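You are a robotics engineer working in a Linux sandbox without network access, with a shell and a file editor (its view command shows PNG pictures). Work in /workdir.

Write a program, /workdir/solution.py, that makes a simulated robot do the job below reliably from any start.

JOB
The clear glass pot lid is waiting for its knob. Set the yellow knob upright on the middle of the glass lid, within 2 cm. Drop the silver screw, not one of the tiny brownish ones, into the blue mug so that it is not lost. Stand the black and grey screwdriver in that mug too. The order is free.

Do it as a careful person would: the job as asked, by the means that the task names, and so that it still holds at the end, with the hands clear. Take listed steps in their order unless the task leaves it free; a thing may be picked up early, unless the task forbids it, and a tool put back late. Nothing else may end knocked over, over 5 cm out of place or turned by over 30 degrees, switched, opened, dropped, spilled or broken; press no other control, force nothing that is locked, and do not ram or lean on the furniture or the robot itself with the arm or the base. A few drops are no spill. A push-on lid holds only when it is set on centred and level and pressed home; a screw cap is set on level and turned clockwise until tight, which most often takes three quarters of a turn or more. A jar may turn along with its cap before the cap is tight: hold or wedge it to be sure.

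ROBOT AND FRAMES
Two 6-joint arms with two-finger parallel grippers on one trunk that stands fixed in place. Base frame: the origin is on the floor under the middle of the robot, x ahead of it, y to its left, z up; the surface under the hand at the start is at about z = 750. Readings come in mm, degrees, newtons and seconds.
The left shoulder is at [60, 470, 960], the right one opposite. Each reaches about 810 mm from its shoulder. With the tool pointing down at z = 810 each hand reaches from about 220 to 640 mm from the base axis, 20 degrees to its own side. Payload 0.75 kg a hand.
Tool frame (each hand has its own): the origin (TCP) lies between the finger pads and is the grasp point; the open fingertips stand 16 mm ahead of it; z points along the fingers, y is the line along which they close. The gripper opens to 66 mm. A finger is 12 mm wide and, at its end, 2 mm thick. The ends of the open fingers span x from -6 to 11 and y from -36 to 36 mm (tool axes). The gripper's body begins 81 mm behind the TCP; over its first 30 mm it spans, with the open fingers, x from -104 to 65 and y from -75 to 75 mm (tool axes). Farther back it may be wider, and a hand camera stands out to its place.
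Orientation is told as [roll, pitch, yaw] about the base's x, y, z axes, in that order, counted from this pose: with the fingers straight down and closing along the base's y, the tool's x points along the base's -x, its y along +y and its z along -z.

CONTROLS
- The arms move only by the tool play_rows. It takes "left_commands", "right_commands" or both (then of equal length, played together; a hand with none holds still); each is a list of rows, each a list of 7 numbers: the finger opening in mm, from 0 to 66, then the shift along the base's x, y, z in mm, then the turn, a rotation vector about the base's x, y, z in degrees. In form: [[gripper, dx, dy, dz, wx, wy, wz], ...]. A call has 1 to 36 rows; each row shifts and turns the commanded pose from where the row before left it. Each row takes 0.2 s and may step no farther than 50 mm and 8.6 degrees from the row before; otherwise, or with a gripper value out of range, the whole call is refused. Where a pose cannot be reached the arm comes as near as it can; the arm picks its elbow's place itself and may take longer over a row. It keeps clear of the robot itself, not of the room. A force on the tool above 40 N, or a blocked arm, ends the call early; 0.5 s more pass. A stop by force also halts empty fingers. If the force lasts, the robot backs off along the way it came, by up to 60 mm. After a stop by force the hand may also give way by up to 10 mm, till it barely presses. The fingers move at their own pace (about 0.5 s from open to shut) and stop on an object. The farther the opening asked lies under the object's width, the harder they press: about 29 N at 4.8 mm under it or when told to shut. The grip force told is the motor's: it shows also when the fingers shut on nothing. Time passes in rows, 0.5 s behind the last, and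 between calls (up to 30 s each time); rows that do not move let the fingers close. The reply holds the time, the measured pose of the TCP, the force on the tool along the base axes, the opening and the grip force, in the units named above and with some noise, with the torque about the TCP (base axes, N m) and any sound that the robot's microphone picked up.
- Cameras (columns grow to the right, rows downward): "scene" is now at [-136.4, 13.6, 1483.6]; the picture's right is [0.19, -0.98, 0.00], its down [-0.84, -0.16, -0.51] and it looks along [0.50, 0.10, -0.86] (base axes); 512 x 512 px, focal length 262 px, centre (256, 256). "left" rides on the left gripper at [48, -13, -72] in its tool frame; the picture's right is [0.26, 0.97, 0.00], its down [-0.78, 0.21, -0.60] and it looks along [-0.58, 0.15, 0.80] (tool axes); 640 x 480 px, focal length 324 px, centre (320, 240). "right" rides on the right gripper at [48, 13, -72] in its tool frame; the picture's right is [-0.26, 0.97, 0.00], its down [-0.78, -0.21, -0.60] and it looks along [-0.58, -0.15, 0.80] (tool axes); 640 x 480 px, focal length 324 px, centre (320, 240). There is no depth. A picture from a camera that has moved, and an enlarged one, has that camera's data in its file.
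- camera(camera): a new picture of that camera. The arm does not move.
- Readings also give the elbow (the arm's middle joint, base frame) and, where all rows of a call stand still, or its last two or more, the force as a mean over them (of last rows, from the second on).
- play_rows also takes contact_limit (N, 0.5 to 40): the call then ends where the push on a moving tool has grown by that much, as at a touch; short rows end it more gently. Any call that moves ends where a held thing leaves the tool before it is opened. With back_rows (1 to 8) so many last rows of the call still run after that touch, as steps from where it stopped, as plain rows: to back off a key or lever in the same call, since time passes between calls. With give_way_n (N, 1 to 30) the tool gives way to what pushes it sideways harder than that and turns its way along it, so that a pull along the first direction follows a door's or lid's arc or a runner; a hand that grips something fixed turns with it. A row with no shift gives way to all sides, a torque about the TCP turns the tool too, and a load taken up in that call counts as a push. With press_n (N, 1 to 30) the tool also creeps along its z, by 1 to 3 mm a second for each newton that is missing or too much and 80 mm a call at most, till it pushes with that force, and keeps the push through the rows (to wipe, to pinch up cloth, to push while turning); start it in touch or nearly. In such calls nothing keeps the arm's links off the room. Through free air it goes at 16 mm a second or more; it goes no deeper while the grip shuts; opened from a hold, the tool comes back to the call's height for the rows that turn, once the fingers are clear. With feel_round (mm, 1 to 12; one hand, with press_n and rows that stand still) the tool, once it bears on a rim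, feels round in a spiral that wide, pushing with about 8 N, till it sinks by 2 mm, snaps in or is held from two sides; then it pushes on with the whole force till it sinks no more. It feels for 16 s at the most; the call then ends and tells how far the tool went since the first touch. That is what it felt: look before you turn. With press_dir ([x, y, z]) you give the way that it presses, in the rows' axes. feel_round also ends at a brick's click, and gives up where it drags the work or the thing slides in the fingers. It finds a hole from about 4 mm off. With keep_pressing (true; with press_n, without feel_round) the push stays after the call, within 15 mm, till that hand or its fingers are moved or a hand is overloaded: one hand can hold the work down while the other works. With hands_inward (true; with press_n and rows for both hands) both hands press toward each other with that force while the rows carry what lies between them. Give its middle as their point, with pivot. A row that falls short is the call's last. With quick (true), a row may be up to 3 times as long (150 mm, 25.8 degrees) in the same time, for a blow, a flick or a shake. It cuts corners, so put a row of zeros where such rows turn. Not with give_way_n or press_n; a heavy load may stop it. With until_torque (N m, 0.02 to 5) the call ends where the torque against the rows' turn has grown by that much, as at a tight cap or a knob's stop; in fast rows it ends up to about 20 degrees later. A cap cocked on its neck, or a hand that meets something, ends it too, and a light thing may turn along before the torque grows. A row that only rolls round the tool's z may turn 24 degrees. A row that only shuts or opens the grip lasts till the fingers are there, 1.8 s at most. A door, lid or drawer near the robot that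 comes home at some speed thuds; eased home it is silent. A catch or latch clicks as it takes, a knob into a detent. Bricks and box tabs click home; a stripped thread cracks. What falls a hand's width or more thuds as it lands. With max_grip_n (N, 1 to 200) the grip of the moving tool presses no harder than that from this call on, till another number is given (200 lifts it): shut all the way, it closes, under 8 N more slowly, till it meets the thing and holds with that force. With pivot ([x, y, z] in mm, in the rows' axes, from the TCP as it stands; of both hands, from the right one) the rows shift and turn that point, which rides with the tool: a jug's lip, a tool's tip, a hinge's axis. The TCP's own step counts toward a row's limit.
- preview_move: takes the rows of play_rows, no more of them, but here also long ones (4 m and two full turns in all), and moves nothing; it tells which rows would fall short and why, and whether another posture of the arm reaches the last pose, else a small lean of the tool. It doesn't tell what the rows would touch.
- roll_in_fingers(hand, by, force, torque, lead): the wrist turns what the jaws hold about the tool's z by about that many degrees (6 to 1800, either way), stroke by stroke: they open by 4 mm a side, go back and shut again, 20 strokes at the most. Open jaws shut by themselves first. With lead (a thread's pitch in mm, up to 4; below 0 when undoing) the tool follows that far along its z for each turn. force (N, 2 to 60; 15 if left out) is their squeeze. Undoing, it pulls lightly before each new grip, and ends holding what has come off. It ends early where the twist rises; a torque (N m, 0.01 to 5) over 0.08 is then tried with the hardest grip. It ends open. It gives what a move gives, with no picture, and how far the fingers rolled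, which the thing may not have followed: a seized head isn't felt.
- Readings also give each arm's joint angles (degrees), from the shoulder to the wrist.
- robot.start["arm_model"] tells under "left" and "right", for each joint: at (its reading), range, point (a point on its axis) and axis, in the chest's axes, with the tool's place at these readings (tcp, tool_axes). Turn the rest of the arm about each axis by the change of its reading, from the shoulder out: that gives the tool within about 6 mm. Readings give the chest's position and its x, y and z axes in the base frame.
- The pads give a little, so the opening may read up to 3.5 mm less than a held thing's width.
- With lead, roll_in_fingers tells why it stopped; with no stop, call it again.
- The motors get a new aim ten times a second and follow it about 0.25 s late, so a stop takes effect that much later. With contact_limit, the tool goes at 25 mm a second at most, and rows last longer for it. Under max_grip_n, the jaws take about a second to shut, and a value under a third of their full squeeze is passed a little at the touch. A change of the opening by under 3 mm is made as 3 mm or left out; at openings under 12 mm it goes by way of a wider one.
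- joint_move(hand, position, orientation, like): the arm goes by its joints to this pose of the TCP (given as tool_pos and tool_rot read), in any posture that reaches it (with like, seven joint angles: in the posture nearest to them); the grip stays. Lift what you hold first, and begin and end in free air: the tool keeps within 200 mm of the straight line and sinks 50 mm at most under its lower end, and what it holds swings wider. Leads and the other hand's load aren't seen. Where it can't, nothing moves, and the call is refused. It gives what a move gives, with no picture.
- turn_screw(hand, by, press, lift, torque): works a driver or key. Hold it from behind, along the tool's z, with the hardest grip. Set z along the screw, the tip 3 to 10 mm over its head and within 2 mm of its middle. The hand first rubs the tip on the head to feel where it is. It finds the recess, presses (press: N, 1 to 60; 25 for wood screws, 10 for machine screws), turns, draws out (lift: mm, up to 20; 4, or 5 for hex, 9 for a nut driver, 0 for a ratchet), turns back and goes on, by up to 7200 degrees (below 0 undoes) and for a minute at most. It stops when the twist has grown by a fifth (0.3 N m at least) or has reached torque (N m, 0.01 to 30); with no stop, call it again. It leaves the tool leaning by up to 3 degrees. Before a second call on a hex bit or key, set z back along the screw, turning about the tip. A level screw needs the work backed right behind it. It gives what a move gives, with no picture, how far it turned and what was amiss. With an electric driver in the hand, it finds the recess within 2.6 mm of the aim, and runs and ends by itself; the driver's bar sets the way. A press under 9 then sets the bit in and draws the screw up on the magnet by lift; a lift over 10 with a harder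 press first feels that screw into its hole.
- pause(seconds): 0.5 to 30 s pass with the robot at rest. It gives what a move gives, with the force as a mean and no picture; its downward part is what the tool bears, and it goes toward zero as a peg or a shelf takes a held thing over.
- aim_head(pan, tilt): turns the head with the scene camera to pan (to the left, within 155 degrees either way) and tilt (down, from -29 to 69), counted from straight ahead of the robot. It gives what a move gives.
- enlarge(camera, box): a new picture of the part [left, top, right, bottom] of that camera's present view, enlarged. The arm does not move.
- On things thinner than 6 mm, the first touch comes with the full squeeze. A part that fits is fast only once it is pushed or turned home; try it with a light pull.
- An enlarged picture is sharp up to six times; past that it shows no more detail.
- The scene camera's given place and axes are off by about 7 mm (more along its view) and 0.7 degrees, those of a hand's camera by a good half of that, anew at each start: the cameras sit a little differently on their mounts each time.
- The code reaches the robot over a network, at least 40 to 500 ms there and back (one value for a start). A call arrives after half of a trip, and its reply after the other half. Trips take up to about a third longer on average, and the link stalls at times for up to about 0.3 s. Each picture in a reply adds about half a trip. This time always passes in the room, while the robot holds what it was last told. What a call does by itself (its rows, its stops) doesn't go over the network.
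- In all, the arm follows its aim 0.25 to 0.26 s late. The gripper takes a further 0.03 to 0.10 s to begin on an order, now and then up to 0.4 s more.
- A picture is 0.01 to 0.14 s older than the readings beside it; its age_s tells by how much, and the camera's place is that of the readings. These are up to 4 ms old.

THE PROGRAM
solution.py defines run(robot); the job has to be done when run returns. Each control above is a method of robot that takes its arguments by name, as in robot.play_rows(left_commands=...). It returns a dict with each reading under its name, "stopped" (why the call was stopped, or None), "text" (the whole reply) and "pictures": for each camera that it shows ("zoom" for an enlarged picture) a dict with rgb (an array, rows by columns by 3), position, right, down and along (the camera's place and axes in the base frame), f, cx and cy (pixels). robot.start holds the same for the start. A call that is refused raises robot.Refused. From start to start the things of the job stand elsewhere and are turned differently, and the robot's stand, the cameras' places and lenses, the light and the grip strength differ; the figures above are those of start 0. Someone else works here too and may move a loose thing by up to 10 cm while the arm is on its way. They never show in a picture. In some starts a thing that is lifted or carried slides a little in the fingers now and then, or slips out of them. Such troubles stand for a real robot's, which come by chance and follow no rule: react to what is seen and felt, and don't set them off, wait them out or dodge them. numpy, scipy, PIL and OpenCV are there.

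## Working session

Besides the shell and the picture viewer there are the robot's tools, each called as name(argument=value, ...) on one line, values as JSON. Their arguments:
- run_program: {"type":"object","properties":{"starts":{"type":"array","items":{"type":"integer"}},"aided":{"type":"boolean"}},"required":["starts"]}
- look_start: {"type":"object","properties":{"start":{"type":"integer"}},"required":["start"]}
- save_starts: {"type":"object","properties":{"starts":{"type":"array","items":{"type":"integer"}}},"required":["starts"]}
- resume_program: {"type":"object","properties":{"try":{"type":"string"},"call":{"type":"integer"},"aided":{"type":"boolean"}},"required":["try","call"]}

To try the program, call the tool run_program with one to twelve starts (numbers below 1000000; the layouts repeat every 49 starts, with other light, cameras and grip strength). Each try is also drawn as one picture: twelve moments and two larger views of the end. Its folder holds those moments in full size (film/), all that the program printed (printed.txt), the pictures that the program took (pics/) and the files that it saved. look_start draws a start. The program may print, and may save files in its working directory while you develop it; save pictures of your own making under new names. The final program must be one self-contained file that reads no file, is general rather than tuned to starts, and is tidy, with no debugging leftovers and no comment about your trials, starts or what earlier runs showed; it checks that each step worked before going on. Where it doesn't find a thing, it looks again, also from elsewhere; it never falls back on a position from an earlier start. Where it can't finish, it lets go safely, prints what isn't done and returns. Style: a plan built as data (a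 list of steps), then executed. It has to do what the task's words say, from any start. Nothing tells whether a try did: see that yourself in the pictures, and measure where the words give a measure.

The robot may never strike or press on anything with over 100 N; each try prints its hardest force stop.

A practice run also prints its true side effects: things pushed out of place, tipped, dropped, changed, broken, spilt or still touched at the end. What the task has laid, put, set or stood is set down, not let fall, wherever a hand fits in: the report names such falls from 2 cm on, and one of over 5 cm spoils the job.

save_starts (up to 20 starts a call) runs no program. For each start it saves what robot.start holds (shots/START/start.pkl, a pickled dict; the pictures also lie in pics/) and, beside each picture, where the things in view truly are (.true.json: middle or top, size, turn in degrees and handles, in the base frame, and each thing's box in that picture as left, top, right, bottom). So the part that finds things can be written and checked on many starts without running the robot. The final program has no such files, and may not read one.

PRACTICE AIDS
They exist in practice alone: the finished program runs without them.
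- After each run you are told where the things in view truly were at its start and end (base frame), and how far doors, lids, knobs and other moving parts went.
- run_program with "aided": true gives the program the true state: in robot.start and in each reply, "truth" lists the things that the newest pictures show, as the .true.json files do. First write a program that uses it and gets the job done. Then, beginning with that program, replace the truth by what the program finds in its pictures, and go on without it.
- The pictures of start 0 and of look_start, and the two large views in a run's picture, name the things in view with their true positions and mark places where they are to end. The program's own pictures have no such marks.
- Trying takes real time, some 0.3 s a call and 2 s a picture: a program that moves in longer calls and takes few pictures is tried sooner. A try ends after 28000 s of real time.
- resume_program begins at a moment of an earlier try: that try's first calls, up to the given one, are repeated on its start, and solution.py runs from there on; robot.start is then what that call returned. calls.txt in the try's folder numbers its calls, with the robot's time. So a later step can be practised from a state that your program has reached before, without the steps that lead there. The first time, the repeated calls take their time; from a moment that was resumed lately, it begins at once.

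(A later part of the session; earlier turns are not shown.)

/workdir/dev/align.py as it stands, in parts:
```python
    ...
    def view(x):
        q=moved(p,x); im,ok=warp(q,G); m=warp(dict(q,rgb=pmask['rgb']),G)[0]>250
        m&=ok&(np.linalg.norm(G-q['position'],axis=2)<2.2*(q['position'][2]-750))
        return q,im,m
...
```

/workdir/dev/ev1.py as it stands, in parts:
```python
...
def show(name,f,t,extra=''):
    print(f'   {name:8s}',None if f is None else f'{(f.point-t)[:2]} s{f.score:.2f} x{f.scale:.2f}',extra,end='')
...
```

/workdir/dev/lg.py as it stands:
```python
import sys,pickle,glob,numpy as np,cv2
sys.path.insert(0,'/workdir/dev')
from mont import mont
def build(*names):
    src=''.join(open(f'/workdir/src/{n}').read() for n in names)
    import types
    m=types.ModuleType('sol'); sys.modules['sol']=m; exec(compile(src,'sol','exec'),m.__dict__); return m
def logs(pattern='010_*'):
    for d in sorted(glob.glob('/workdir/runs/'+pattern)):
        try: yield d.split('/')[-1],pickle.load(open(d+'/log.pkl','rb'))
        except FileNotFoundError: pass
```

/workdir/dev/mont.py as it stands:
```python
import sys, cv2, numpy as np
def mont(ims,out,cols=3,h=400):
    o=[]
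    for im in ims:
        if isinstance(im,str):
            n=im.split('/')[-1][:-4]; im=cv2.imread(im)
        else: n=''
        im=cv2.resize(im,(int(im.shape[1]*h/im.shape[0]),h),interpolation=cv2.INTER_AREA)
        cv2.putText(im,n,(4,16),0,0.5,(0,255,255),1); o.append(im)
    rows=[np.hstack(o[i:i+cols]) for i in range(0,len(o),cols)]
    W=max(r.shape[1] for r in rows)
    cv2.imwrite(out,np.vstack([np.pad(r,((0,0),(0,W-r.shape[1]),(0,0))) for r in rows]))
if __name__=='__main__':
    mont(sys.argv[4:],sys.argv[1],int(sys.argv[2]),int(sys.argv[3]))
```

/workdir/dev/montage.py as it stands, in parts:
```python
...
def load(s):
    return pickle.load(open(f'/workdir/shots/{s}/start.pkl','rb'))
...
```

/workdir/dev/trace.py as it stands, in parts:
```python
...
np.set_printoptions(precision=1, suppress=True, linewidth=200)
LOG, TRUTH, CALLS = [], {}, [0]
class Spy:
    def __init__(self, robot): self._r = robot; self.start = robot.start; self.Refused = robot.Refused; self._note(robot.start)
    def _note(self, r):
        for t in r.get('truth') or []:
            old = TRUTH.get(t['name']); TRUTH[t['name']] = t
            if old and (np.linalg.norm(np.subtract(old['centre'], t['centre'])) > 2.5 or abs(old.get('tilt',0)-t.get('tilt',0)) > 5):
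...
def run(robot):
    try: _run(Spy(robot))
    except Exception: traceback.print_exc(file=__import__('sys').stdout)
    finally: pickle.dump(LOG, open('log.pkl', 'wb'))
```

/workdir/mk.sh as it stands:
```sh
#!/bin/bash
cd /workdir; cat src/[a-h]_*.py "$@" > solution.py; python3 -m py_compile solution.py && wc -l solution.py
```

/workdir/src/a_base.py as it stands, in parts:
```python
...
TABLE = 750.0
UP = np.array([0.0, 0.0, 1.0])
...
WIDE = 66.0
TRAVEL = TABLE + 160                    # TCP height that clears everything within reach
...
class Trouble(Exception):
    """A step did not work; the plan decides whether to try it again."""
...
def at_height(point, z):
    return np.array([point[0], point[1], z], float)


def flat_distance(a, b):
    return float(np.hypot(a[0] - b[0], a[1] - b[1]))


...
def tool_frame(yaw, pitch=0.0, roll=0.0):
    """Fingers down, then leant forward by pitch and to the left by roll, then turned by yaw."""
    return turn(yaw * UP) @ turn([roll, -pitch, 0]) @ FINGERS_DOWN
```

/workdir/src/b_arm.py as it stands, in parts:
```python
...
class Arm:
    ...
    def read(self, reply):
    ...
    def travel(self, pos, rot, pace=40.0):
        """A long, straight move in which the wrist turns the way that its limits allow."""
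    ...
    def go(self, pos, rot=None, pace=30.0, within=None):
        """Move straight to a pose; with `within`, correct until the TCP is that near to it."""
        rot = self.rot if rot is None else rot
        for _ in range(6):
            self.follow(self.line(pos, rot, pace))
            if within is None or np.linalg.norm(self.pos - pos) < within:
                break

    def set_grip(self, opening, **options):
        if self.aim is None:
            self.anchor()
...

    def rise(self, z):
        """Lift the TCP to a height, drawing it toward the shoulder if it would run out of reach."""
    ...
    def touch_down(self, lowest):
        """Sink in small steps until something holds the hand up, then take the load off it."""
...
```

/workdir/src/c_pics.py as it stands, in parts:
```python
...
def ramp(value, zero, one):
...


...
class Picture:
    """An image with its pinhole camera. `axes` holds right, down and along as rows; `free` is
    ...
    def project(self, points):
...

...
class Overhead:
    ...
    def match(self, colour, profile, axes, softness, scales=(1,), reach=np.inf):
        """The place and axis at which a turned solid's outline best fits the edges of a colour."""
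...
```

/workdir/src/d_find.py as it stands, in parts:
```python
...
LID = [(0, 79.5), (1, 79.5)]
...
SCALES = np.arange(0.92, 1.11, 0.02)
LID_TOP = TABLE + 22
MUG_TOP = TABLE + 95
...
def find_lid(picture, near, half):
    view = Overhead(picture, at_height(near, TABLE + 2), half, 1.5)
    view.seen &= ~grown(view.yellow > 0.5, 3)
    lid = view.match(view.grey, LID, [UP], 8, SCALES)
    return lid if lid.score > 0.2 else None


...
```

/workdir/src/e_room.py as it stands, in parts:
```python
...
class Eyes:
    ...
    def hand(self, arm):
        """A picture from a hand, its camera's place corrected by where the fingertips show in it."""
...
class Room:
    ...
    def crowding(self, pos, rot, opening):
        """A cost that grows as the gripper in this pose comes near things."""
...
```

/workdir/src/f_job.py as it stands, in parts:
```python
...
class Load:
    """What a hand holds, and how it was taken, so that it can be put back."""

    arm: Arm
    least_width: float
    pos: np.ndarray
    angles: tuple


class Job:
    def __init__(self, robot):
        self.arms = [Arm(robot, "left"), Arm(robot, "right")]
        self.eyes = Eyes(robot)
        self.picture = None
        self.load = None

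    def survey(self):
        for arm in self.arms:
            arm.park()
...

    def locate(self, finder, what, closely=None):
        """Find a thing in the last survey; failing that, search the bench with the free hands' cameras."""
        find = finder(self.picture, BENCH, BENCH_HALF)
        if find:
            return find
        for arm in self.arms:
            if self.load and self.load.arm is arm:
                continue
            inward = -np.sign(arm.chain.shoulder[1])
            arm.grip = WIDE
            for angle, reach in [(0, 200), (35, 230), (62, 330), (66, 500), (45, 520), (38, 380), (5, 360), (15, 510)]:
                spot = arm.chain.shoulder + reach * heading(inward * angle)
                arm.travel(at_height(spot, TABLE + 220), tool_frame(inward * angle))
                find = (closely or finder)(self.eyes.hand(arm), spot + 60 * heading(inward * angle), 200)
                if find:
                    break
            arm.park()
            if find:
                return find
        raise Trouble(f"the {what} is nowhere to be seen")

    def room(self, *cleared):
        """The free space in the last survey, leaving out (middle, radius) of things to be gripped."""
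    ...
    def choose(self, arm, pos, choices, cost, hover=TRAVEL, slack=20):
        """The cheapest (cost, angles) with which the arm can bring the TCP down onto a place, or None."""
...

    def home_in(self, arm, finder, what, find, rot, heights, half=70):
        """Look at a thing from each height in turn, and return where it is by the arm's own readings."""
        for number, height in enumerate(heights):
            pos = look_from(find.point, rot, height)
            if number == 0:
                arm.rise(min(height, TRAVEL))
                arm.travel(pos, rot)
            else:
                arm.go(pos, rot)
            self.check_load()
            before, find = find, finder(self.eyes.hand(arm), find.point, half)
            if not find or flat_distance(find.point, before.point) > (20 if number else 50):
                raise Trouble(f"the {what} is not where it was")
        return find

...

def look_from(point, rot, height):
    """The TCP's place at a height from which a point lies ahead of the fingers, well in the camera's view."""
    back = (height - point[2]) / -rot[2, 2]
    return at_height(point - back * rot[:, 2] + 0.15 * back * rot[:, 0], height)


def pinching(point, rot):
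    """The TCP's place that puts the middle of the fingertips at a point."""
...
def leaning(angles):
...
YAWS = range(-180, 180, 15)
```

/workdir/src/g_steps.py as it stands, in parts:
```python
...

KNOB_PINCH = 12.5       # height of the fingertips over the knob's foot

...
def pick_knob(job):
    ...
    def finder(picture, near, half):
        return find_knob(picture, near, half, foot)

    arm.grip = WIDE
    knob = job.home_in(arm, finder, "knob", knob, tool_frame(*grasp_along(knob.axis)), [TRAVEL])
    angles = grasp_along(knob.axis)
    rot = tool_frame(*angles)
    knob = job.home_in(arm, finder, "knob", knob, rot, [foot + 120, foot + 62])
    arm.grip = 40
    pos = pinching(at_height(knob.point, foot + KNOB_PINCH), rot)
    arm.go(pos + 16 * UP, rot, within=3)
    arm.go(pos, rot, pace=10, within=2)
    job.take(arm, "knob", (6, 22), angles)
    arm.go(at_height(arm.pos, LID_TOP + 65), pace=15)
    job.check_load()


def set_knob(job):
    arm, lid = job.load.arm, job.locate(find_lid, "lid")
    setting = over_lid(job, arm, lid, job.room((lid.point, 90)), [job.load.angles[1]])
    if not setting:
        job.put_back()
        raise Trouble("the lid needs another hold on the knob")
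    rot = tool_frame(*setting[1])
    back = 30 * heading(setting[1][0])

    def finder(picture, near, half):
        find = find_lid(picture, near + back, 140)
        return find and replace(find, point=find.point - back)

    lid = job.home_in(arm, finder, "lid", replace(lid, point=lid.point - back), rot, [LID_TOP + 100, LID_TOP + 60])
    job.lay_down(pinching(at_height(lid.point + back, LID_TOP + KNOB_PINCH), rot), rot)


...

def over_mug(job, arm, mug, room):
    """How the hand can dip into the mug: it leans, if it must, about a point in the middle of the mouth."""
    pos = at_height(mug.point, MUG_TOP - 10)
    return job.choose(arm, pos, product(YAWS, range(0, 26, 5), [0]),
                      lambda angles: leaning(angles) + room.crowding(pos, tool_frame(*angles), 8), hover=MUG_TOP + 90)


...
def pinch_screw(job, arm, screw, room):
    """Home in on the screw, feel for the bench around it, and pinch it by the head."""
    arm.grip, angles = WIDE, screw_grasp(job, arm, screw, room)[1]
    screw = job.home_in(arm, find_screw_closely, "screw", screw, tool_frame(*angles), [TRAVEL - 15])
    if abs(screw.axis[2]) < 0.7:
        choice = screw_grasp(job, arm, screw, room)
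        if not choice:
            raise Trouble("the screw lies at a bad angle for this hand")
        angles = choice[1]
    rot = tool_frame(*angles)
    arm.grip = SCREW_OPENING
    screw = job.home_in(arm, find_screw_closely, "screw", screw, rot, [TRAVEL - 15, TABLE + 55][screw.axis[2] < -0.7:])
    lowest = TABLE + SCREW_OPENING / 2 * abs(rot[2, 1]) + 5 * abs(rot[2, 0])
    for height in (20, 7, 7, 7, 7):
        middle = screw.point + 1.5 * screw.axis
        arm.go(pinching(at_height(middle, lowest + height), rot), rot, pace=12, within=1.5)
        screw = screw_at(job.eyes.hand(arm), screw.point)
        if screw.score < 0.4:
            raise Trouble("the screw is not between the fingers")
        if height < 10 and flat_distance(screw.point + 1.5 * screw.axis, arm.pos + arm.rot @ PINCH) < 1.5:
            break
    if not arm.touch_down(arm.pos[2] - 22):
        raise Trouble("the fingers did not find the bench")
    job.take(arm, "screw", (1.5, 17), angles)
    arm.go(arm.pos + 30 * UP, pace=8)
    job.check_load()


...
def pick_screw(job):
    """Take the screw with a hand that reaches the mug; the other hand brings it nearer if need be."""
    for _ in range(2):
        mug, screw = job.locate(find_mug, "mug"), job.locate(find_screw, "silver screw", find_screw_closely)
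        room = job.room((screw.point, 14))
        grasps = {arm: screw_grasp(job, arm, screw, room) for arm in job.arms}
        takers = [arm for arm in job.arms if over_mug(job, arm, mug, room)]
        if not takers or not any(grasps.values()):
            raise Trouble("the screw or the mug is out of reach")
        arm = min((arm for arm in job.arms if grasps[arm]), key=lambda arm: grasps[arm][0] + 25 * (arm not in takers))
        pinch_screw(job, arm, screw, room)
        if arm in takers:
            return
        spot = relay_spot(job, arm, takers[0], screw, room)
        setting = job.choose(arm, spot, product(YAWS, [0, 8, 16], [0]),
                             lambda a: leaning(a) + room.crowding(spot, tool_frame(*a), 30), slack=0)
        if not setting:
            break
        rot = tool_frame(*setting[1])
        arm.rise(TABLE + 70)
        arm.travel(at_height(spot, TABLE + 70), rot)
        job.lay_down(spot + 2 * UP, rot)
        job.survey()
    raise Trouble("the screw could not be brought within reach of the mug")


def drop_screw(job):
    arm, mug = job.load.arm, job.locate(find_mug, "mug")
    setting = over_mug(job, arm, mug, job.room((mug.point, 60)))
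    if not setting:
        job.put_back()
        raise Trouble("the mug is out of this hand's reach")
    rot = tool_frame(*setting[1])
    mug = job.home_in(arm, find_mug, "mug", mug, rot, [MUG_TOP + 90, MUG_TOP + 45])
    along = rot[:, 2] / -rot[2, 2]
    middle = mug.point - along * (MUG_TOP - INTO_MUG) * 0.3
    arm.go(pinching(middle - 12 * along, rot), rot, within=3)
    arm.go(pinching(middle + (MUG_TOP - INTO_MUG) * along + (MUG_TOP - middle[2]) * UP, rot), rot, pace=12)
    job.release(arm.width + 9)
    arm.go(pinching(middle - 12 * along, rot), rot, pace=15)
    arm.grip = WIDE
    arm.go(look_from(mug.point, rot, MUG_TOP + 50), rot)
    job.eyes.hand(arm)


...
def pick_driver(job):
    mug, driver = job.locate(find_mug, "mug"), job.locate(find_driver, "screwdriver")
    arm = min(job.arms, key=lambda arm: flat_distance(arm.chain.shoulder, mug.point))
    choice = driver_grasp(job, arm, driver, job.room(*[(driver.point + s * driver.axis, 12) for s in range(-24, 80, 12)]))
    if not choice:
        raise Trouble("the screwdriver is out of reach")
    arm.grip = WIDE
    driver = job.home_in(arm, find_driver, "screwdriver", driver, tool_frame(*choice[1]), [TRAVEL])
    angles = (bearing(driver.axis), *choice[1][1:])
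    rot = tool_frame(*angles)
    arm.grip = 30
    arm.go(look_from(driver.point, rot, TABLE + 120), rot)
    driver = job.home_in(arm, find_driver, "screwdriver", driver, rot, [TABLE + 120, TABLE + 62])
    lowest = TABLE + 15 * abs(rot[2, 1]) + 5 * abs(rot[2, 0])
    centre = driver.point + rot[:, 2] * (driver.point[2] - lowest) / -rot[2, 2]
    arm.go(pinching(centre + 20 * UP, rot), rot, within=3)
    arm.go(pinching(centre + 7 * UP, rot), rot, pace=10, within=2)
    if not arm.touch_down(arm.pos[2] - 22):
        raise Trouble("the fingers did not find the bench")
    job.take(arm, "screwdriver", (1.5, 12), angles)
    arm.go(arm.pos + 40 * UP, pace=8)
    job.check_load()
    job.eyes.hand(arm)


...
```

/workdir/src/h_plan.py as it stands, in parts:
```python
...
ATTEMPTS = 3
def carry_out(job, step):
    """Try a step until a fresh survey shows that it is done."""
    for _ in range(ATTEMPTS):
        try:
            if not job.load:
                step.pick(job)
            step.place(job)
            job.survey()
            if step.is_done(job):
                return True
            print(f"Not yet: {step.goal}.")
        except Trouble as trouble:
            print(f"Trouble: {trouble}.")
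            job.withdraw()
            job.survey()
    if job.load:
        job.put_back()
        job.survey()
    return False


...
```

```bash
cd /workdir && python3 - <<'E'
s=open('src/g_steps.py').read()
s=s.replace("[TRAVEL - 15, TABLE + 55][screw.axis[2] < -0.7:])","[TRAVEL - 15, TABLE + 55])")
s=s.replace('''def over_mug(job, arm, mug, room):''','''def over_mug(job, arm, mug):''').replace('''    return job.choose(arm, pos, product(YAWS, range(0, 26, 5), [0]),
                      lambda angles: leaning(angles) + room.crowding(pos, tool_frame(*angles), 8), hover=MUG_TOP + 90)''','''    return job.choose(arm, pos, product(YAWS, range(0, 26, 5), [0]), leaning, hover=MUG_TOP + 90)''')
s=s.replace("over_mug(job, arm, mug, room)","over_mug(job, arm, mug)").replace("over_mug(job, arm, mug, job.room((mug.point, 60)))","over_mug(job, arm, mug)")
open('src/g_steps.py','w').write(s)
E
cat >> dev/lg.py <<'E'
import os
ALL=sorted(os.listdir('/workdir/src'))
def entries(run,S):
    for call,who,P,A,T in pickle.load(open(f'/workdir/runs/{run}/log.pkl','rb')):
        rgb=cv2.imdecode(P['rgb'],1); P=S.Picture(**dict(P,rgb=rgb,free=np.unpackbits(P['free'])[:rgb[...,0].size].reshape(rgb.shape[:2])>0))
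        yield call,who,P,A,T
def shown(call,who,P,A,T,mask=True):
    im=np.uint8(np.clip(P.rgb[...,::-1]*1.25,0,255)).copy()
    if mask: im[S_edge(P.free)]=(0,255,0)
    cv2.putText(im,f'{call} {who[-2] if len(who)>1 else who}',(5,im.shape[0]-10),0,im.shape[0]/600,(0,255,255),2); return im
def S_edge(m): return cv2.morphologyEx(m.astype(np.uint8),cv2.MORPH_GRADIENT,np.ones((2,2),np.uint8))>0
E
cat > dev/show.py <<'E'
import sys; sys.path.insert(0,'/workdir/dev')
from lg import *
S=build(*ALL)
# usage: show.py cols height run:calls ...
ims=[]
for a in sys.argv[3:]:
    run,_,calls=a.partition(':')
    for e in entries(run,S):
        if not calls or any(int(c.split('-')[0])<=e[0]<=int(c.split('-')[-1]) for c in calls.split(',')): ims.append(shown(*e))
mont(ims,'/workdir/view/a.png',int(sys.argv[1]),int(sys.argv[2]))
E
./mk.sh dev/trace.py; python3 dev/show.py 2 400 013_start0:25-27
```

```text
1103 solution.py
```

View /workdir/view/a.png

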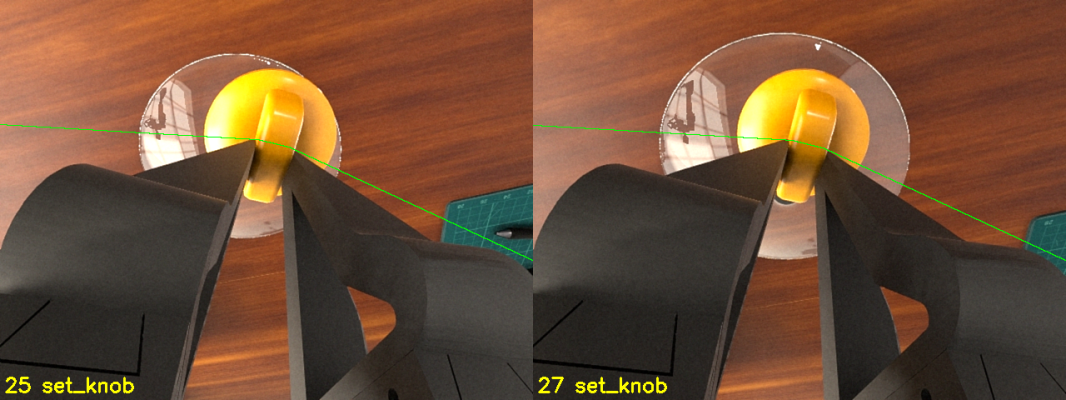

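run_program(starts=[0], aided=true)

```text
start 0: the program ran to its end; ended at 39 s after 29 calls; force stops 0; side effects: lid knob was dropped, not set down; picture: runs/014_start0/film.png
truly, at the start (base frame, mm): lid knob middle [293.0, 435.0, 762.0], turned 167.0 degrees; glass lid middle [431.0, 197.0, 761.0], turned -88.0 degrees; silver screw middle [352.0, -23.0, 757.0], turned -56.0 degrees; mug middle [389.0, -221.0, 797.0], turned 7.0 degrees; cross-head screwdriver middle [300.0, -102.0, 762.0], turned 0.0 degrees; round base cover middle [591.0, -8.0, 848.0], turned -90.0 degrees; black screw middle [591.0, -8.0, 844.0], turned -90.0 degrees; electric pot middle [560.0, -9.0, 802.0], turned -90.0 degrees; click pen middle [572.0, 480.0, 758.0], turned -104.0 degrees; lid latch middle [763.0, -159.0, 922.0], turned to -0.0 degrees (shut 0.0, open 60.0)
truly, at the end (base frame, mm): lid knob middle [277.0, 420.0, 762.0], turned -176.0 degrees; glass lid middle [431.0, 197.0, 761.0], turned -88.0 degrees; mug middle [389.0, -221.0, 797.0], turned 7.0 degrees; cross-head screwdriver middle [300.0, -102.0, 762.0], turned 0.0 degrees; power bank middle [466.0, 580.0, 762.0], turned -85.0 degrees; microfibre cloth middle [546.0, -430.0, 772.0], its own corners [[576.0, -342.0, 753.0], [658.0, -510.0, 757.0], [516.0, -510.0, 759.0], [488.0, -350.0, 753.0]], 38% lying open; click pen middle [572.0, 480.0, 758.0], turned -104.0 degrees
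truly, parts that move: lid latch turns from 0 (shut) to 60 (open) degrees: -0 at the start, -0 to -0 on the way, -0 at the end; power bank button slides from 0 (shut) to 1 (open) mm: -0 at the start, -0 to -0 on the way, -0 at the end; pen button slides from 0 (shut) to 5 (open) mm: -0 at the start, -0 to -0 on the way, -0 at the end
0.84 x1.04
   choose left 0.0 [-15.   0.   0.]
   [16] find_knob [296. 431. 753.] ax [-1.   0.3  0. ] s0.85 x1.04
   [18] find_knob [295. 433. 753.] ax [-1.   0.2  0. ] s0.88 x1.02
   [22] grip left 0 -> 11.8 at [299.2 431.5 779.1]
      [23] true lid knob [292.0, 434.0, 816.0] yaw 168.0 tilt 2
   [23] find_lid [420.5 198.  752. ] ax [0. 0. 1.] s0.93 x1.00
   choose left 0.0 [-30   0   0]
      [24] true lid knob [293.0, 432.0, 847.0] yaw 168.0 tilt 3
      [25] true lid knob [373.0, 230.0, 849.0] yaw 153.0 tilt 3
   [26] find_lid None
Trouble: the lid is not where it was.
      [27] true lid knob [372.0, 230.0, 886.0] yaw 153.0 tilt 3
      [28] true lid knob [372.0, 230.0, 976.0] yaw 153.0 tilt 3
      [29] true lid knob [277.0, 420.0, 762.0] yaw -176.0 tilt 0
      [29] stopped stopped in row 9 (left hand): the held thing left the tool; the commanded pose is now the measured one
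Traceback (most recent call last):
  File "solution.py", line 1040, in carry_out
    step.place(job)
    ~~~~~~~~~~^^^^^
  File "solution.py", line 815, in set_knob
    lid = job.home_in(arm, finder, "lid", replace(lid, point=lid.point - back), rot, [LID_TOP + 100, LID_TOP + 60])
  File "solution.py", line 684, in home_in
    raise Trouble(f"the {what} is not where it was")
<run_path>.Trouble: the lid is not where it was

During handling of the above exception, another exception occurred:

Traceback (most recent call last):
  File "solution.py", line 1101, in run
    try: _run(Spy(robot))
         ~~~~^^^^^^^^^^^^
  File "solution.py", line 1059, in run
    print(("Done: " if carry_out(job, step) else "NOT done: ") + step.goal)
                       ~~~~~~~~~^^^^^^^^^^^
  File "solution.py", line 1048, in carry_out
    job.survey()
    ~~~~~~~~~~^^
  File "solution.py", line 631, in survey
    arm.park()
    ~~~~~~~~^^
  File "solution.py", line 261, in park
    self.travel(self.home, tool_frame(0))
    ~~~~~~~~~~~^^^^^^^^^^^^^^^^^^^^^^^^^^
  File "solution.py", line 229, in travel
    self.follow(track)
    ~~~~~~~~~~~^^^^^^^
  File "solution.py", line 199, in follow
    self.play(poses + [poses[-1], self.command_for(track[-1], np.zeros(6))])
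    ~~~~~~~~~^^^^^^^^^^^^^^^^^^^^^^^^^^^^^^^^^^^^^^^^^^^^^^^^^^^^^^^^^^^^^^^
  File "solution.py", line 186, in play
    raise Trouble(f"the {self.name} arm was stopped: {reply['stopped']}")
<run_path>.Trouble: the left arm was stopped: stopped in row 9 (left hand): the held thing left the tool; the commanded pose is now the measured one
```

```bash
cd /workdir && python3 - <<'E'
s=open('src/f_job.py').read()
s=s.replace('''    pos: np.ndarray
    angles: tuple
''','''    pos: np.ndarray
    angles: tuple
    carried_at: float
''')
a=s.index("    def home_in"); b=s.index("def look_from")
s=s[:a]+'''    def home_in(self, arm, finder, what, find, rot, heights):
        """Look at a thing from each height in turn, and return where it is by the arm's own readings.

        If it has been moved, a loaded hand follows it; an empty one must plan its grasp anew."""
        arm.rise(min(heights[0], TRAVEL))
        move, allowed = arm.travel, 45
        for height in heights:
            for _ in range(3 if self.load else 1):
                move(look_from(find.point, rot, height), rot)
                self.check_load()
                before, find = find, finder(self.eyes.hand(arm), find.point, 140 if self.load else 70)
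                if not find or flat_distance(find.point, before.point) < allowed:
                    break
            if not find or flat_distance(find.point, before.point) >= allowed:
                raise Trouble(f"the {what} is not where it was")
            move, allowed = arm.go, 20
        return find

    def take(self, arm, what, widths, angles, carried_at):
        """Feel for what is under the open fingers, shut them, and lift the thing a little."""
        if not arm.touch_down(arm.pos[2] - 24):
            raise Trouble(f"the fingers found nothing under the {what}")
        arm.set_grip(0)
        if not widths[0] < arm.width < widths[1]:
            raise Trouble(f"the fingers missed the {what}")
        self.load = Load(arm, widths[0], arm.pos, angles, carried_at)
        arm.go(arm.pos + 25 * UP, pace=8)
        self.check_load()

    def check_load(self):
        if self.load and self.load.arm.width < self.load.least_width:
            self.load = None
            raise Trouble("the load slipped out of the fingers")

    def release(self, opening):
        self.check_load()
        self.load.arm.set_grip(opening)
        self.load = None

    def lay_down(self, pos, rot):
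        """Lower the load until it rests, let go, and draw the hand back."""
        arm = self.load.arm
        arm.go(pos + 28 * UP, rot)
        arm.go(pos + 10 * UP, rot, pace=10, within=3)
        self.check_load()
        if not arm.touch_down(pos[2] - 30):
            raise Trouble("nothing was there to set the load on")
        self.release(arm.width + 20)
        arm.go(arm.pos - 40 * arm.rot[:, 2], pace=12)

    def put_back(self):
        """Set the load down where it was taken from."""
        load, rot = self.load, tool_frame(*self.load.angles)
        load.arm.set_grip(0)
        self.check_load()
        load.arm.rise(load.carried_at)
        load.arm.travel(look_from(load.pos, rot, load.carried_at), rot)
        self.lay_down(load.pos, rot)

    def start_afresh(self):
        """Get both hands empty and clear of the bench, and survey it."""
        for _ in range(4):
            try:
                if self.load:
                    self.put_back()
                for arm in self.arms:
                    if arm.grip == 0:
                        arm.set_grip(min(arm.width + 14, WIDE))
                return self.survey()
            except self.setbacks as setback:
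                print(f"Setback: {setback}.")


'''+s[b:]
s=s.replace("        self.picture = None\n","        self.setbacks = (Trouble, robot.Refused)\n        self.picture = None\n")
s=s.replace('''            if self.load and self.load.arm is arm:
                continue
''','').replace("with the free hands' cameras","with the hands' cameras")
s=s.replace("        self.load = None\n\n    def survey","        self.load = None\n        self.places = {}\n\n    def survey")
open('src/f_job.py','w').write(s)

s=open('src/g_steps.py').read()
s=s.replace("KNOB_PINCH = 12.5 ","KNOB_CARRY = TABLE + 72\nKNOB_PINCH = 8.0 ")
s=s.replace('''    arm.grip = 40
    pos = pinching(at_height(knob.point, foot + KNOB_PINCH), rot)
    arm.go(pos + 16 * UP, rot, within=3)
    arm.go(pos, rot, pace=10, within=2)
    job.take(arm, "knob", (6, 22), angles)
    arm.go(at_height(arm.pos, LID_TOP + 65), pace=15)
    job.check_load()
''','''    arm.grip = 30
    pos = pinching(at_height(knob.point, foot + KNOB_PINCH), rot)
    arm.go(pos + 22 * UP, rot, within=2)
    arm.go(pos + 7 * UP, rot, pace=10, within=2)
    job.take(arm, "knob", (6, 22), angles, KNOB_CARRY)
    job.places["lid"] = lid
''')
s=s.replace('''arm, lid = job.load.arm, job.locate(find_lid, "lid")''','''arm, lid = job.load.arm, job.places["lid"]''')
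s=s.replace("        job.put_back()\n","")
s=s.replace("back = 30 * heading","back = 34 * heading").replace("find_lid(picture, near + back, 140)","find_lid(picture, near + back, half + 30)").replace("[LID_TOP + 100, LID_TOP + 60]","[KNOB_CARRY + 4] * 2")
s=s.replace('''    if not arm.touch_down(arm.pos[2] - 22):
        raise Trouble("the fingers did not find the bench")
    job.take(arm, "screw", (1.5, 17), angles)
    arm.go(arm.pos + 30 * UP, pace=8)
    job.check_load()
''','''    job.take(arm, "screw", (1.5, 17), angles, TRAVEL - 15)
''')
s=s.replace('''    if not arm.touch_down(arm.pos[2] - 22):
        raise Trouble("the fingers did not find the bench")
    job.take(arm, "screwdriver", (1.5, 12), angles)
    arm.go(arm.pos + 40 * UP, pace=8)
    job.check_load()
''','''    job.take(arm, "screwdriver", (1.5, 12), angles, TRAVEL + 20)
    job.places["mug"] = mug
''')
s=s.replace('''        if arm in takers:
''','''        job.places["mug"] = mug
        if arm in takers:
''').replace('''job.load.arm, job.locate(find_mug, "mug")''','''job.load.arm, job.places["mug"]''')
open('src/g_steps.py','w').write(s)

s=open('src/d_find.py').read()
s=s.replace('''    lid = view.match(view.grey, LID, [UP], 8, SCALES)
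    return lid if lid.score > 0.2 else None''','''    lid = view.match(ramp(view.warmth / view.wood, 0.92, 0.55), LID, [UP], 8, SCALES)
    return lid if lid.score > 0.18 else None''')
open('src/d_find.py','w').write(s)

s=open('src/h_plan.py').read()
a=s.index("    for _ in range(ATTEMPTS)"); b=s.index("def run")
s=s[:a]+'''    for _ in range(ATTEMPTS):
        try:
            step.pick(job)
            step.place(job)
        except job.setbacks as setback:
            print(f"Setback: {setback}.")
        job.start_afresh()
        if step.is_done(job):
            return True
    return False


'''+s[b:]
s=s.replace("    job.survey()\n    for step","    job.start_afresh()\n    for step")
open('src/h_plan.py','w').write(s)
s=open('dev/trace.py').read()
s=s.replace("    finally: pickle","    finally: print('END', {k: (v['centre'], v.get('tilt')) for k, v in TRUTH.items() if k in ('lid knob', 'glass lid', 'silver screw', 'mug', 'cross-head screwdriver')}); pickle")
s=s.replace("LOG, TRUTH, CALLS = [], {}, [0]\n","LOG, TRUTH, CALLS = [], {}, [0]\n_print, _out = print, open('trace.txt', 'w')\ndef print(*a, **k):\n    k.pop('file', None); _print(*a, **k, file=_out, flush=True)\n    if not str(a[0]).startswith(' '): _print(*a, **k)\n")
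s=s.replace("traceback.print_exc(file=__import__('sys').stdout)","print(traceback.format_exc())")
open('dev/trace.py','w').write(s)
E
./mk.sh dev/trace.py
```

```text
1106 solution.py
```

run_program(starts=[0], aided=true)

```text
start 0: the program ran to its end; ended at 216 s after 162 calls; force stops 0; side effects: none; picture: runs/015_start0/film.png
truly, at the start (base frame, mm): lid knob middle [293.0, 435.0, 762.0], turned 167.0 degrees; glass lid middle [431.0, 197.0, 761.0], turned -88.0 degrees; silver screw middle [352.0, -23.0, 757.0], turned -56.0 degrees; mug middle [389.0, -221.0, 797.0], turned 7.0 degrees; cross-head screwdriver middle [300.0, -102.0, 762.0], turned 0.0 degrees; round base cover middle [591.0, -8.0, 848.0], turned -90.0 degrees; black screw middle [591.0, -8.0, 844.0], turned -90.0 degrees; electric pot middle [560.0, -9.0, 802.0], turned -90.0 degrees; click pen middle [572.0, 480.0, 758.0], turned -104.0 degrees; lid latch middle [763.0, -159.0, 922.0], turned to -0.0 degrees (shut 0.0, open 60.0)
truly, at the end (base frame, mm): lid knob middle [423.0, 196.0, 783.0], turned 152.0 degrees; glass lid middle [431.0, 197.0, 761.0], turned -88.0 degrees; mug middle [389.0, -221.0, 797.0], turned 7.0 degrees; cross-head screwdriver middle [386.0, -192.0, 880.0], turned -38.0 degrees; power bank middle [466.0, 580.0, 762.0], turned -85.0 degrees; microfibre cloth middle [546.0, -430.0, 772.0], its own corners [[576.0, -342.0, 753.0], [658.0, -510.0, 757.0], [516.0, -510.0, 759.0], [488.0, -350.0, 753.0]], 38% lying open; click pen middle [572.0, 480.0, 758.0], turned -104.0 degrees
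truly, parts that move: lid latch turns from 0 (shut) to 60 (open) degrees: -0 at the start, -0 to -0 on the way, -0 at the end; power bank button slides from 0 (shut) to 1 (open) mm: -0 at the start, -0 to -0 on the way, -0 at the end; pen button slides from 0 (shut) to 5 (open) mm: -0 at the start, -0 to -0 on the way, -0 at the end; rice cooker lid turns from 0 (shut) to 93 (open) degrees: -0 at the start, -0 to -0 on the way, -0 at the end; cook lever slides from 0 (shut) to 12 (open) mm: -0 at the start, -0 to -0 on the way, -0 at the end
Done: the knob is on the middle of the lid
Done: the silver screw is in the mug
held Find(point=array([ 352.8, -219.2, 1018.7]), axis=array([0. , 0.1, 1. ]), score=0.542108416557312, scale=1) [ 363.3 -220.7 1018.7] [0. 0. 1.] butt [ 348.5 -232.1  875.4] Find(point=array([ 364., -221.,  845.]), axis=array([0., 0., 1.]), score=0.6765878200531006, scale=np.float64(1.0)) [  17.   -11.7  135.3   89.6   47.  -116. ]
held Find(point=array([ 364.6, -206.5, 1019.6]), axis=array([0. , 0.1, 1. ]), score=0.5582804083824158, scale=1) [ 378.1 -209.5 1019.6] [0. 0. 1.] butt [ 360.5 -218.4  876.1] Find(point=array([ 364., -220.,  845.]), axis=array([0., 0., 1.]), score=0.689183235168457, scale=np.float64(1.0)) [  18.3   -8.4  132.1   90.8   46.2 -116.3]
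touch True [ 379.5 -211.8  926.5]
Setback: the screwdriver is not where it was.
Setback: the screwdriver is not where it was.
NOT done: the screwdriver stands in the mug
END {'lid knob': ([423.0, 196.0, 783.0], 0), 'glass lid': ([431.0, 197.0, 761.0], 0), 'silver screw': ([372.0, -221.0, 764.0], 0), 'mug': ([389.0, -221.0, 797.0], 0), 'cross-head screwdriver': ([386.0, -192.0, 880.0], 163)}
```

```bash
cd /workdir && grep -v "true lid knob" runs/015_start0/trace.txt | cut -c1-150 | sed -n 5,95p; python3 dev/show.py 4 330 015_start0:50-140
```

```text
   [14] find_knob [298. 429. 753.] ax [-1.   0.3  0. ] s0.85 x1.04
   choose left 0.0 [-14.7   0.    0. ]
   [16] find_knob [297. 431. 753.] ax [-1.   0.3  0. ] s0.85 x1.04
   [18] find_knob [296. 433. 753.] ax [-1.   0.3  0. ] s0.87 x1.02
   [28] touch True [302.  432.7 772.5] F[-2.  -0.3 10.9]
   [29] grip left 0 -> 11.8 at [303.2 432.6 774.1]
   choose left 0.0 [-30   0   0]
   [33] find_lid [423.5 193.5 752. ] ax [0. 0. 1.] s0.20 x0.96
   [35] find_lid [425. 192. 752.] ax [0. 0. 1.] s0.26 x0.98
   [44] touch True [428.6 189.  796.3] F[-9.3  6.2 -0.5]
   [45] grip left 32 -> 31.9 at [428.8 188.9 796.3]
   [54] find_lid [422. 198. 752.] ax [0. 0. 1.] s0.94 x1.02
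   [54] find_knob [415. 196. 775.] ax [-0.9  0.5  0. ] s0.84 x0.98
Done: the knob is on the middle of the lid
   [54] find_mug [ 364. -220.  845.] ax [0. 0. 1.] s0.81 x1.00
   [54] find_screw [346.9 -21.4 757. ] ax [0. 0. 1.] s50.69 x1.00
   choose left 0.0 [-60   0   0]
   choose right 0.0 [60  0  0]
   choose left None
   choose right 0.0 [45  0  0]
   choose right 0.0 [60  0  0]
   [56] find_screw_closely [351.8 -34.7 763.3] ax [-0. -0. -1.] s0.80 x1.00
   [58] find_screw_closely [352.3 -34.3 763.3] ax [-0. -0. -1.] s0.84 x1.00
   [60] find_screw_closely [355.5 -32.4 763.3] ax [-0. -0. -1.] s0.88 x1.00
   [62] screw_at [355.8 -31.2 763.3] ax [-0. -0. -1.] s0.88 x1.00
   [64] screw_at [356.3 -31.2 763.3] ax [-0. -0. -1.] s0.87 x1.00
   [69] screw_at [356.5 -30.4 763.3] ax [-0. -0. -1.] s0.90 x1.00
   [75] touch True [358.3 -28.7 766.6] F[ 6.2  9.4 -3.3]
   [76] grip right 0 -> 4.9 at [358.  -28.7 766.7]
      [77] true silver screw [352.0, -23.0, 783.0] yaw -55.0 tilt 1
   choose right 0.0 [45  0  0]
      [78] true silver screw [352.0, -24.0, 900.0] yaw -55.0 tilt 1
      [79] true silver screw [351.0, -227.0, 928.0] yaw -69.0 tilt 1
   [80] find_mug [ 370. -229.  845.] ax [0. 0. 1.] s0.51 x1.00
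      [81] true silver screw [360.0, -229.0, 882.0] yaw -69.0 tilt 1
   [82] find_mug [ 373. -228.  845.] ax [0. 0. 1.] s0.41 x1.02
      [83] true silver screw [371.0, -223.0, 875.0] yaw -69.0 tilt 1
      [84] true silver screw [371.0, -222.0, 814.0] yaw -69.0 tilt 1
      [85] true silver screw [372.0, -221.0, 764.0] yaw -69.0 tilt 0
   [85] grip right 14 -> 14.1 at [ 375.4 -225.2  822.7]
   [96] find_screw None
Done: the silver screw is in the mug
   [96] find_mug [ 364. -220.  845.] ax [0. 0. 1.] s0.81 x1.00
   [96] find_driver [293. -70. 762.] ax [-0.  1.  0.] s0.82 x1.00
   choose right 0.1 [ 91. -20.   0.]
   [98] find_driver [301. -85. 762.] ax [0. 1. 0.] s0.61 x1.00
   [102] find_driver [302. -84. 762.] ax [0.1 1.  0. ] s0.65 x1.00
   [104] find_driver [304. -82. 762.] ax [0.1 1.  0. ] s0.62 x1.00
   [112] touch True [306.4 -75.3 768.5] F[-4.5 -9.9 -0.6]
   [113] grip right 0 -> 4.6 at [306.4 -75.1 768.6]
      [114] true cross-head screwdriver [303.0, -101.0, 785.0] yaw 2.0 tilt 88
      [116] true cross-head screwdriver [302.0, -103.0, 922.0] yaw 1.0 tilt 90
      [117] true cross-head screwdriver [361.0, -224.0, 983.0] yaw -40.0 tilt 174
      [118] true cross-head screwdriver [360.0, -224.0, 989.0] yaw -40.0 tilt 174
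      [119] true cross-head screwdriver [360.0, -225.0, 983.0] yaw -40.0 tilt 174
      [121] true tiny screw [652.0, -315.0, 752.0] yaw -80.0 tilt 79
   [121] find_mug [ 364. -221.  845.] ax [0. 0. 1.] s0.68 x1.00
held Find(point=array([ 352.8, -219.2, 1018.7]), axis=array([0. , 0.1, 1. ]), score=0.542108416557312, scale=1) [ 363.3 -220.7 1018.7] [0. 0. 1.] butt
      [122] true cross-head screwdriver [375.0, -213.0, 984.0] yaw -40.0 tilt 174
      [122] true tiny screw [550.0, -290.0, 752.0] yaw -15.0 tilt 84
      [122] true tiny screw [652.0, -315.0, 752.0] yaw -80.0 tilt 79
   [123] find_mug [ 364. -220.  845.] ax [0. 0. 1.] s0.69 x1.00
held Find(point=array([ 364.6, -206.5, 1019.6]), axis=array([0. , 0.1, 1. ]), score=0.5582804083824158, scale=1) [ 378.1 -209.5 1019.6] [0. 0. 1.] but
      [124] true cross-head screwdriver [372.0, -212.0, 884.0] yaw -39.0 tilt 174
   [132] touch True [ 379.5 -211.8  926.5] F[ 0.3  1.2 11.8]
touch True [ 379.5 -211.8  926.5]
      [133] true cross-head screwdriver [386.0, -192.0, 880.0] yaw -38.0 tilt 163
   [133] grip right 40 -> 39.9 at [ 378.3 -213.6  920.4]
      [139] true tiny screw [550.0, -290.0, 752.0] yaw -15.0 tilt 84
   [142] find_driver [ 539. -232.  762.] ax [ 1. -0.  0.] s0.39 x1.00
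   [142] find_mug [ 365. -220.  845.] ax [0. 0. 1.] s0.73 x1.00
   [142] find_driver [ 539. -232.  762.] ax [ 1. -0.  0.] s0.39 x1.00
   choose right 5.8 [-1. -5.  0.]
      [144] true tiny screw [652.0, -315.0, 752.0] yaw -80.0 tilt 79
   [144] find_driver None
Setback: the screwdriver is not where it was.
      [145] true tiny screw [550.0, -290.0, 752.0] yaw -15.0 tilt 84
      [145] true tiny screw [652.0, -315.0, 752.0] yaw -80.0 tilt 79
      [146] true tiny screw [550.0, -290.0, 752.0] yaw -15.0 tilt 84
   [152] find_driver [ 539. -232.  762.] ax [ 1. -0.  0.] s0.39 x1.00
   [152] find_mug [ 365. -220.  845.] ax [0. 0. 1.] s0.73 x1.00
   [152] find_driver [ 539. -232.  762.] ax [ 1. -0.  0.] s0.39 x1.00
   choose right 5.8 [-1. -5.  0.]
      [153] true tiny screw [652.0, -315.0, 752.0] yaw -80.0 tilt 79
      [154] true tiny screw [550.0, -290.0, 752.0] yaw -15.0 tilt 84
      [154] true tiny screw [652.0, -315.0, 752.0] yaw -80.0 tilt 79
   [154] find_driver None
Setback: the screwdriver is not where it was.
      [155] true tiny screw [550.0, -290.0, 752.0] yaw -15.0 tilt 84
      [155] true tiny screw [652.0, -315.0, 752.0] yaw -80.0 tilt 79
      [156] true tiny screw [550.0, -290.0, 752.0] yaw -15.0 tilt 84
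```

View /workdir/view/a.png

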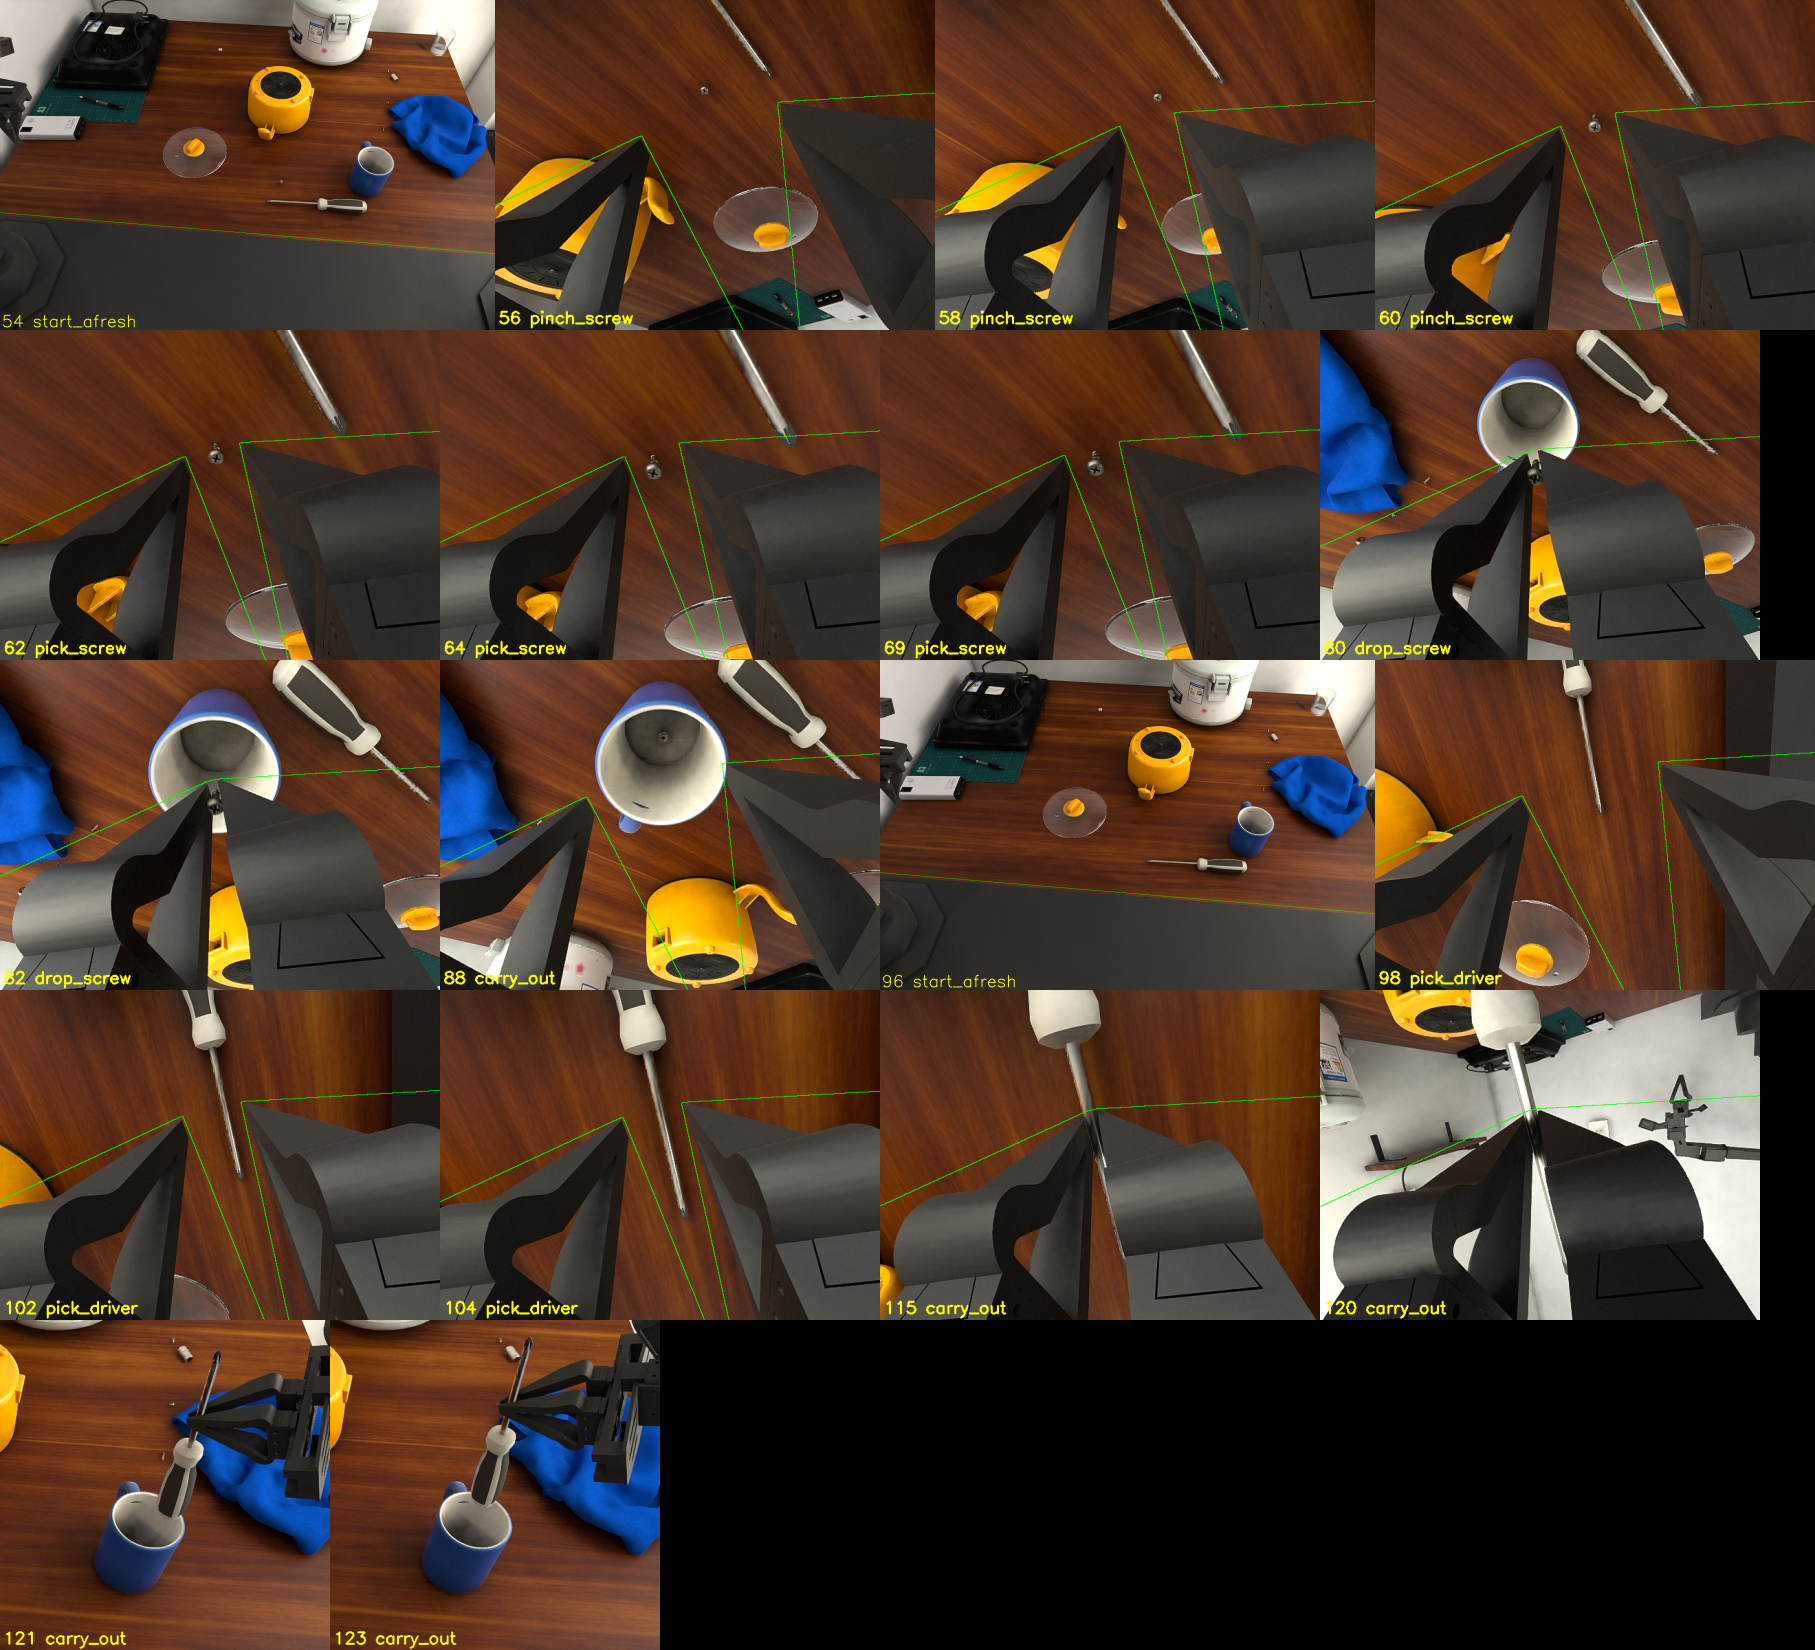

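```bash
cd /workdir && ls runs/015_start0/film; python3 - <<'E'
import sys; sys.path.insert(0,'/workdir/dev')
from lg import *
S=build(*ALL)
ims=[]
for c,who,P,A,T in entries('015_start0',S):
    if c==142: u=P.project([370,-210,870]).astype(int); ims.append(P.rgb[u[1]-200:u[1]+200,u[0]-200:u[0]+200,::-1]*1.3)
    if c in(82,88): ims.append(P.rgb[20:260,200:440,::-1]*1.5)
mont([np.uint8(np.clip(i,0,255)) for i in ims],'view/a.png',3,500)
E
```

```text
00_0s.png
01_11s.png
02_29s.png
03_41s.png
04_59s.png
05_80s.png
06_98s.png
07_115s.png
08_137s.png
09_153s.png
10_183s.png
11_216s.png
```

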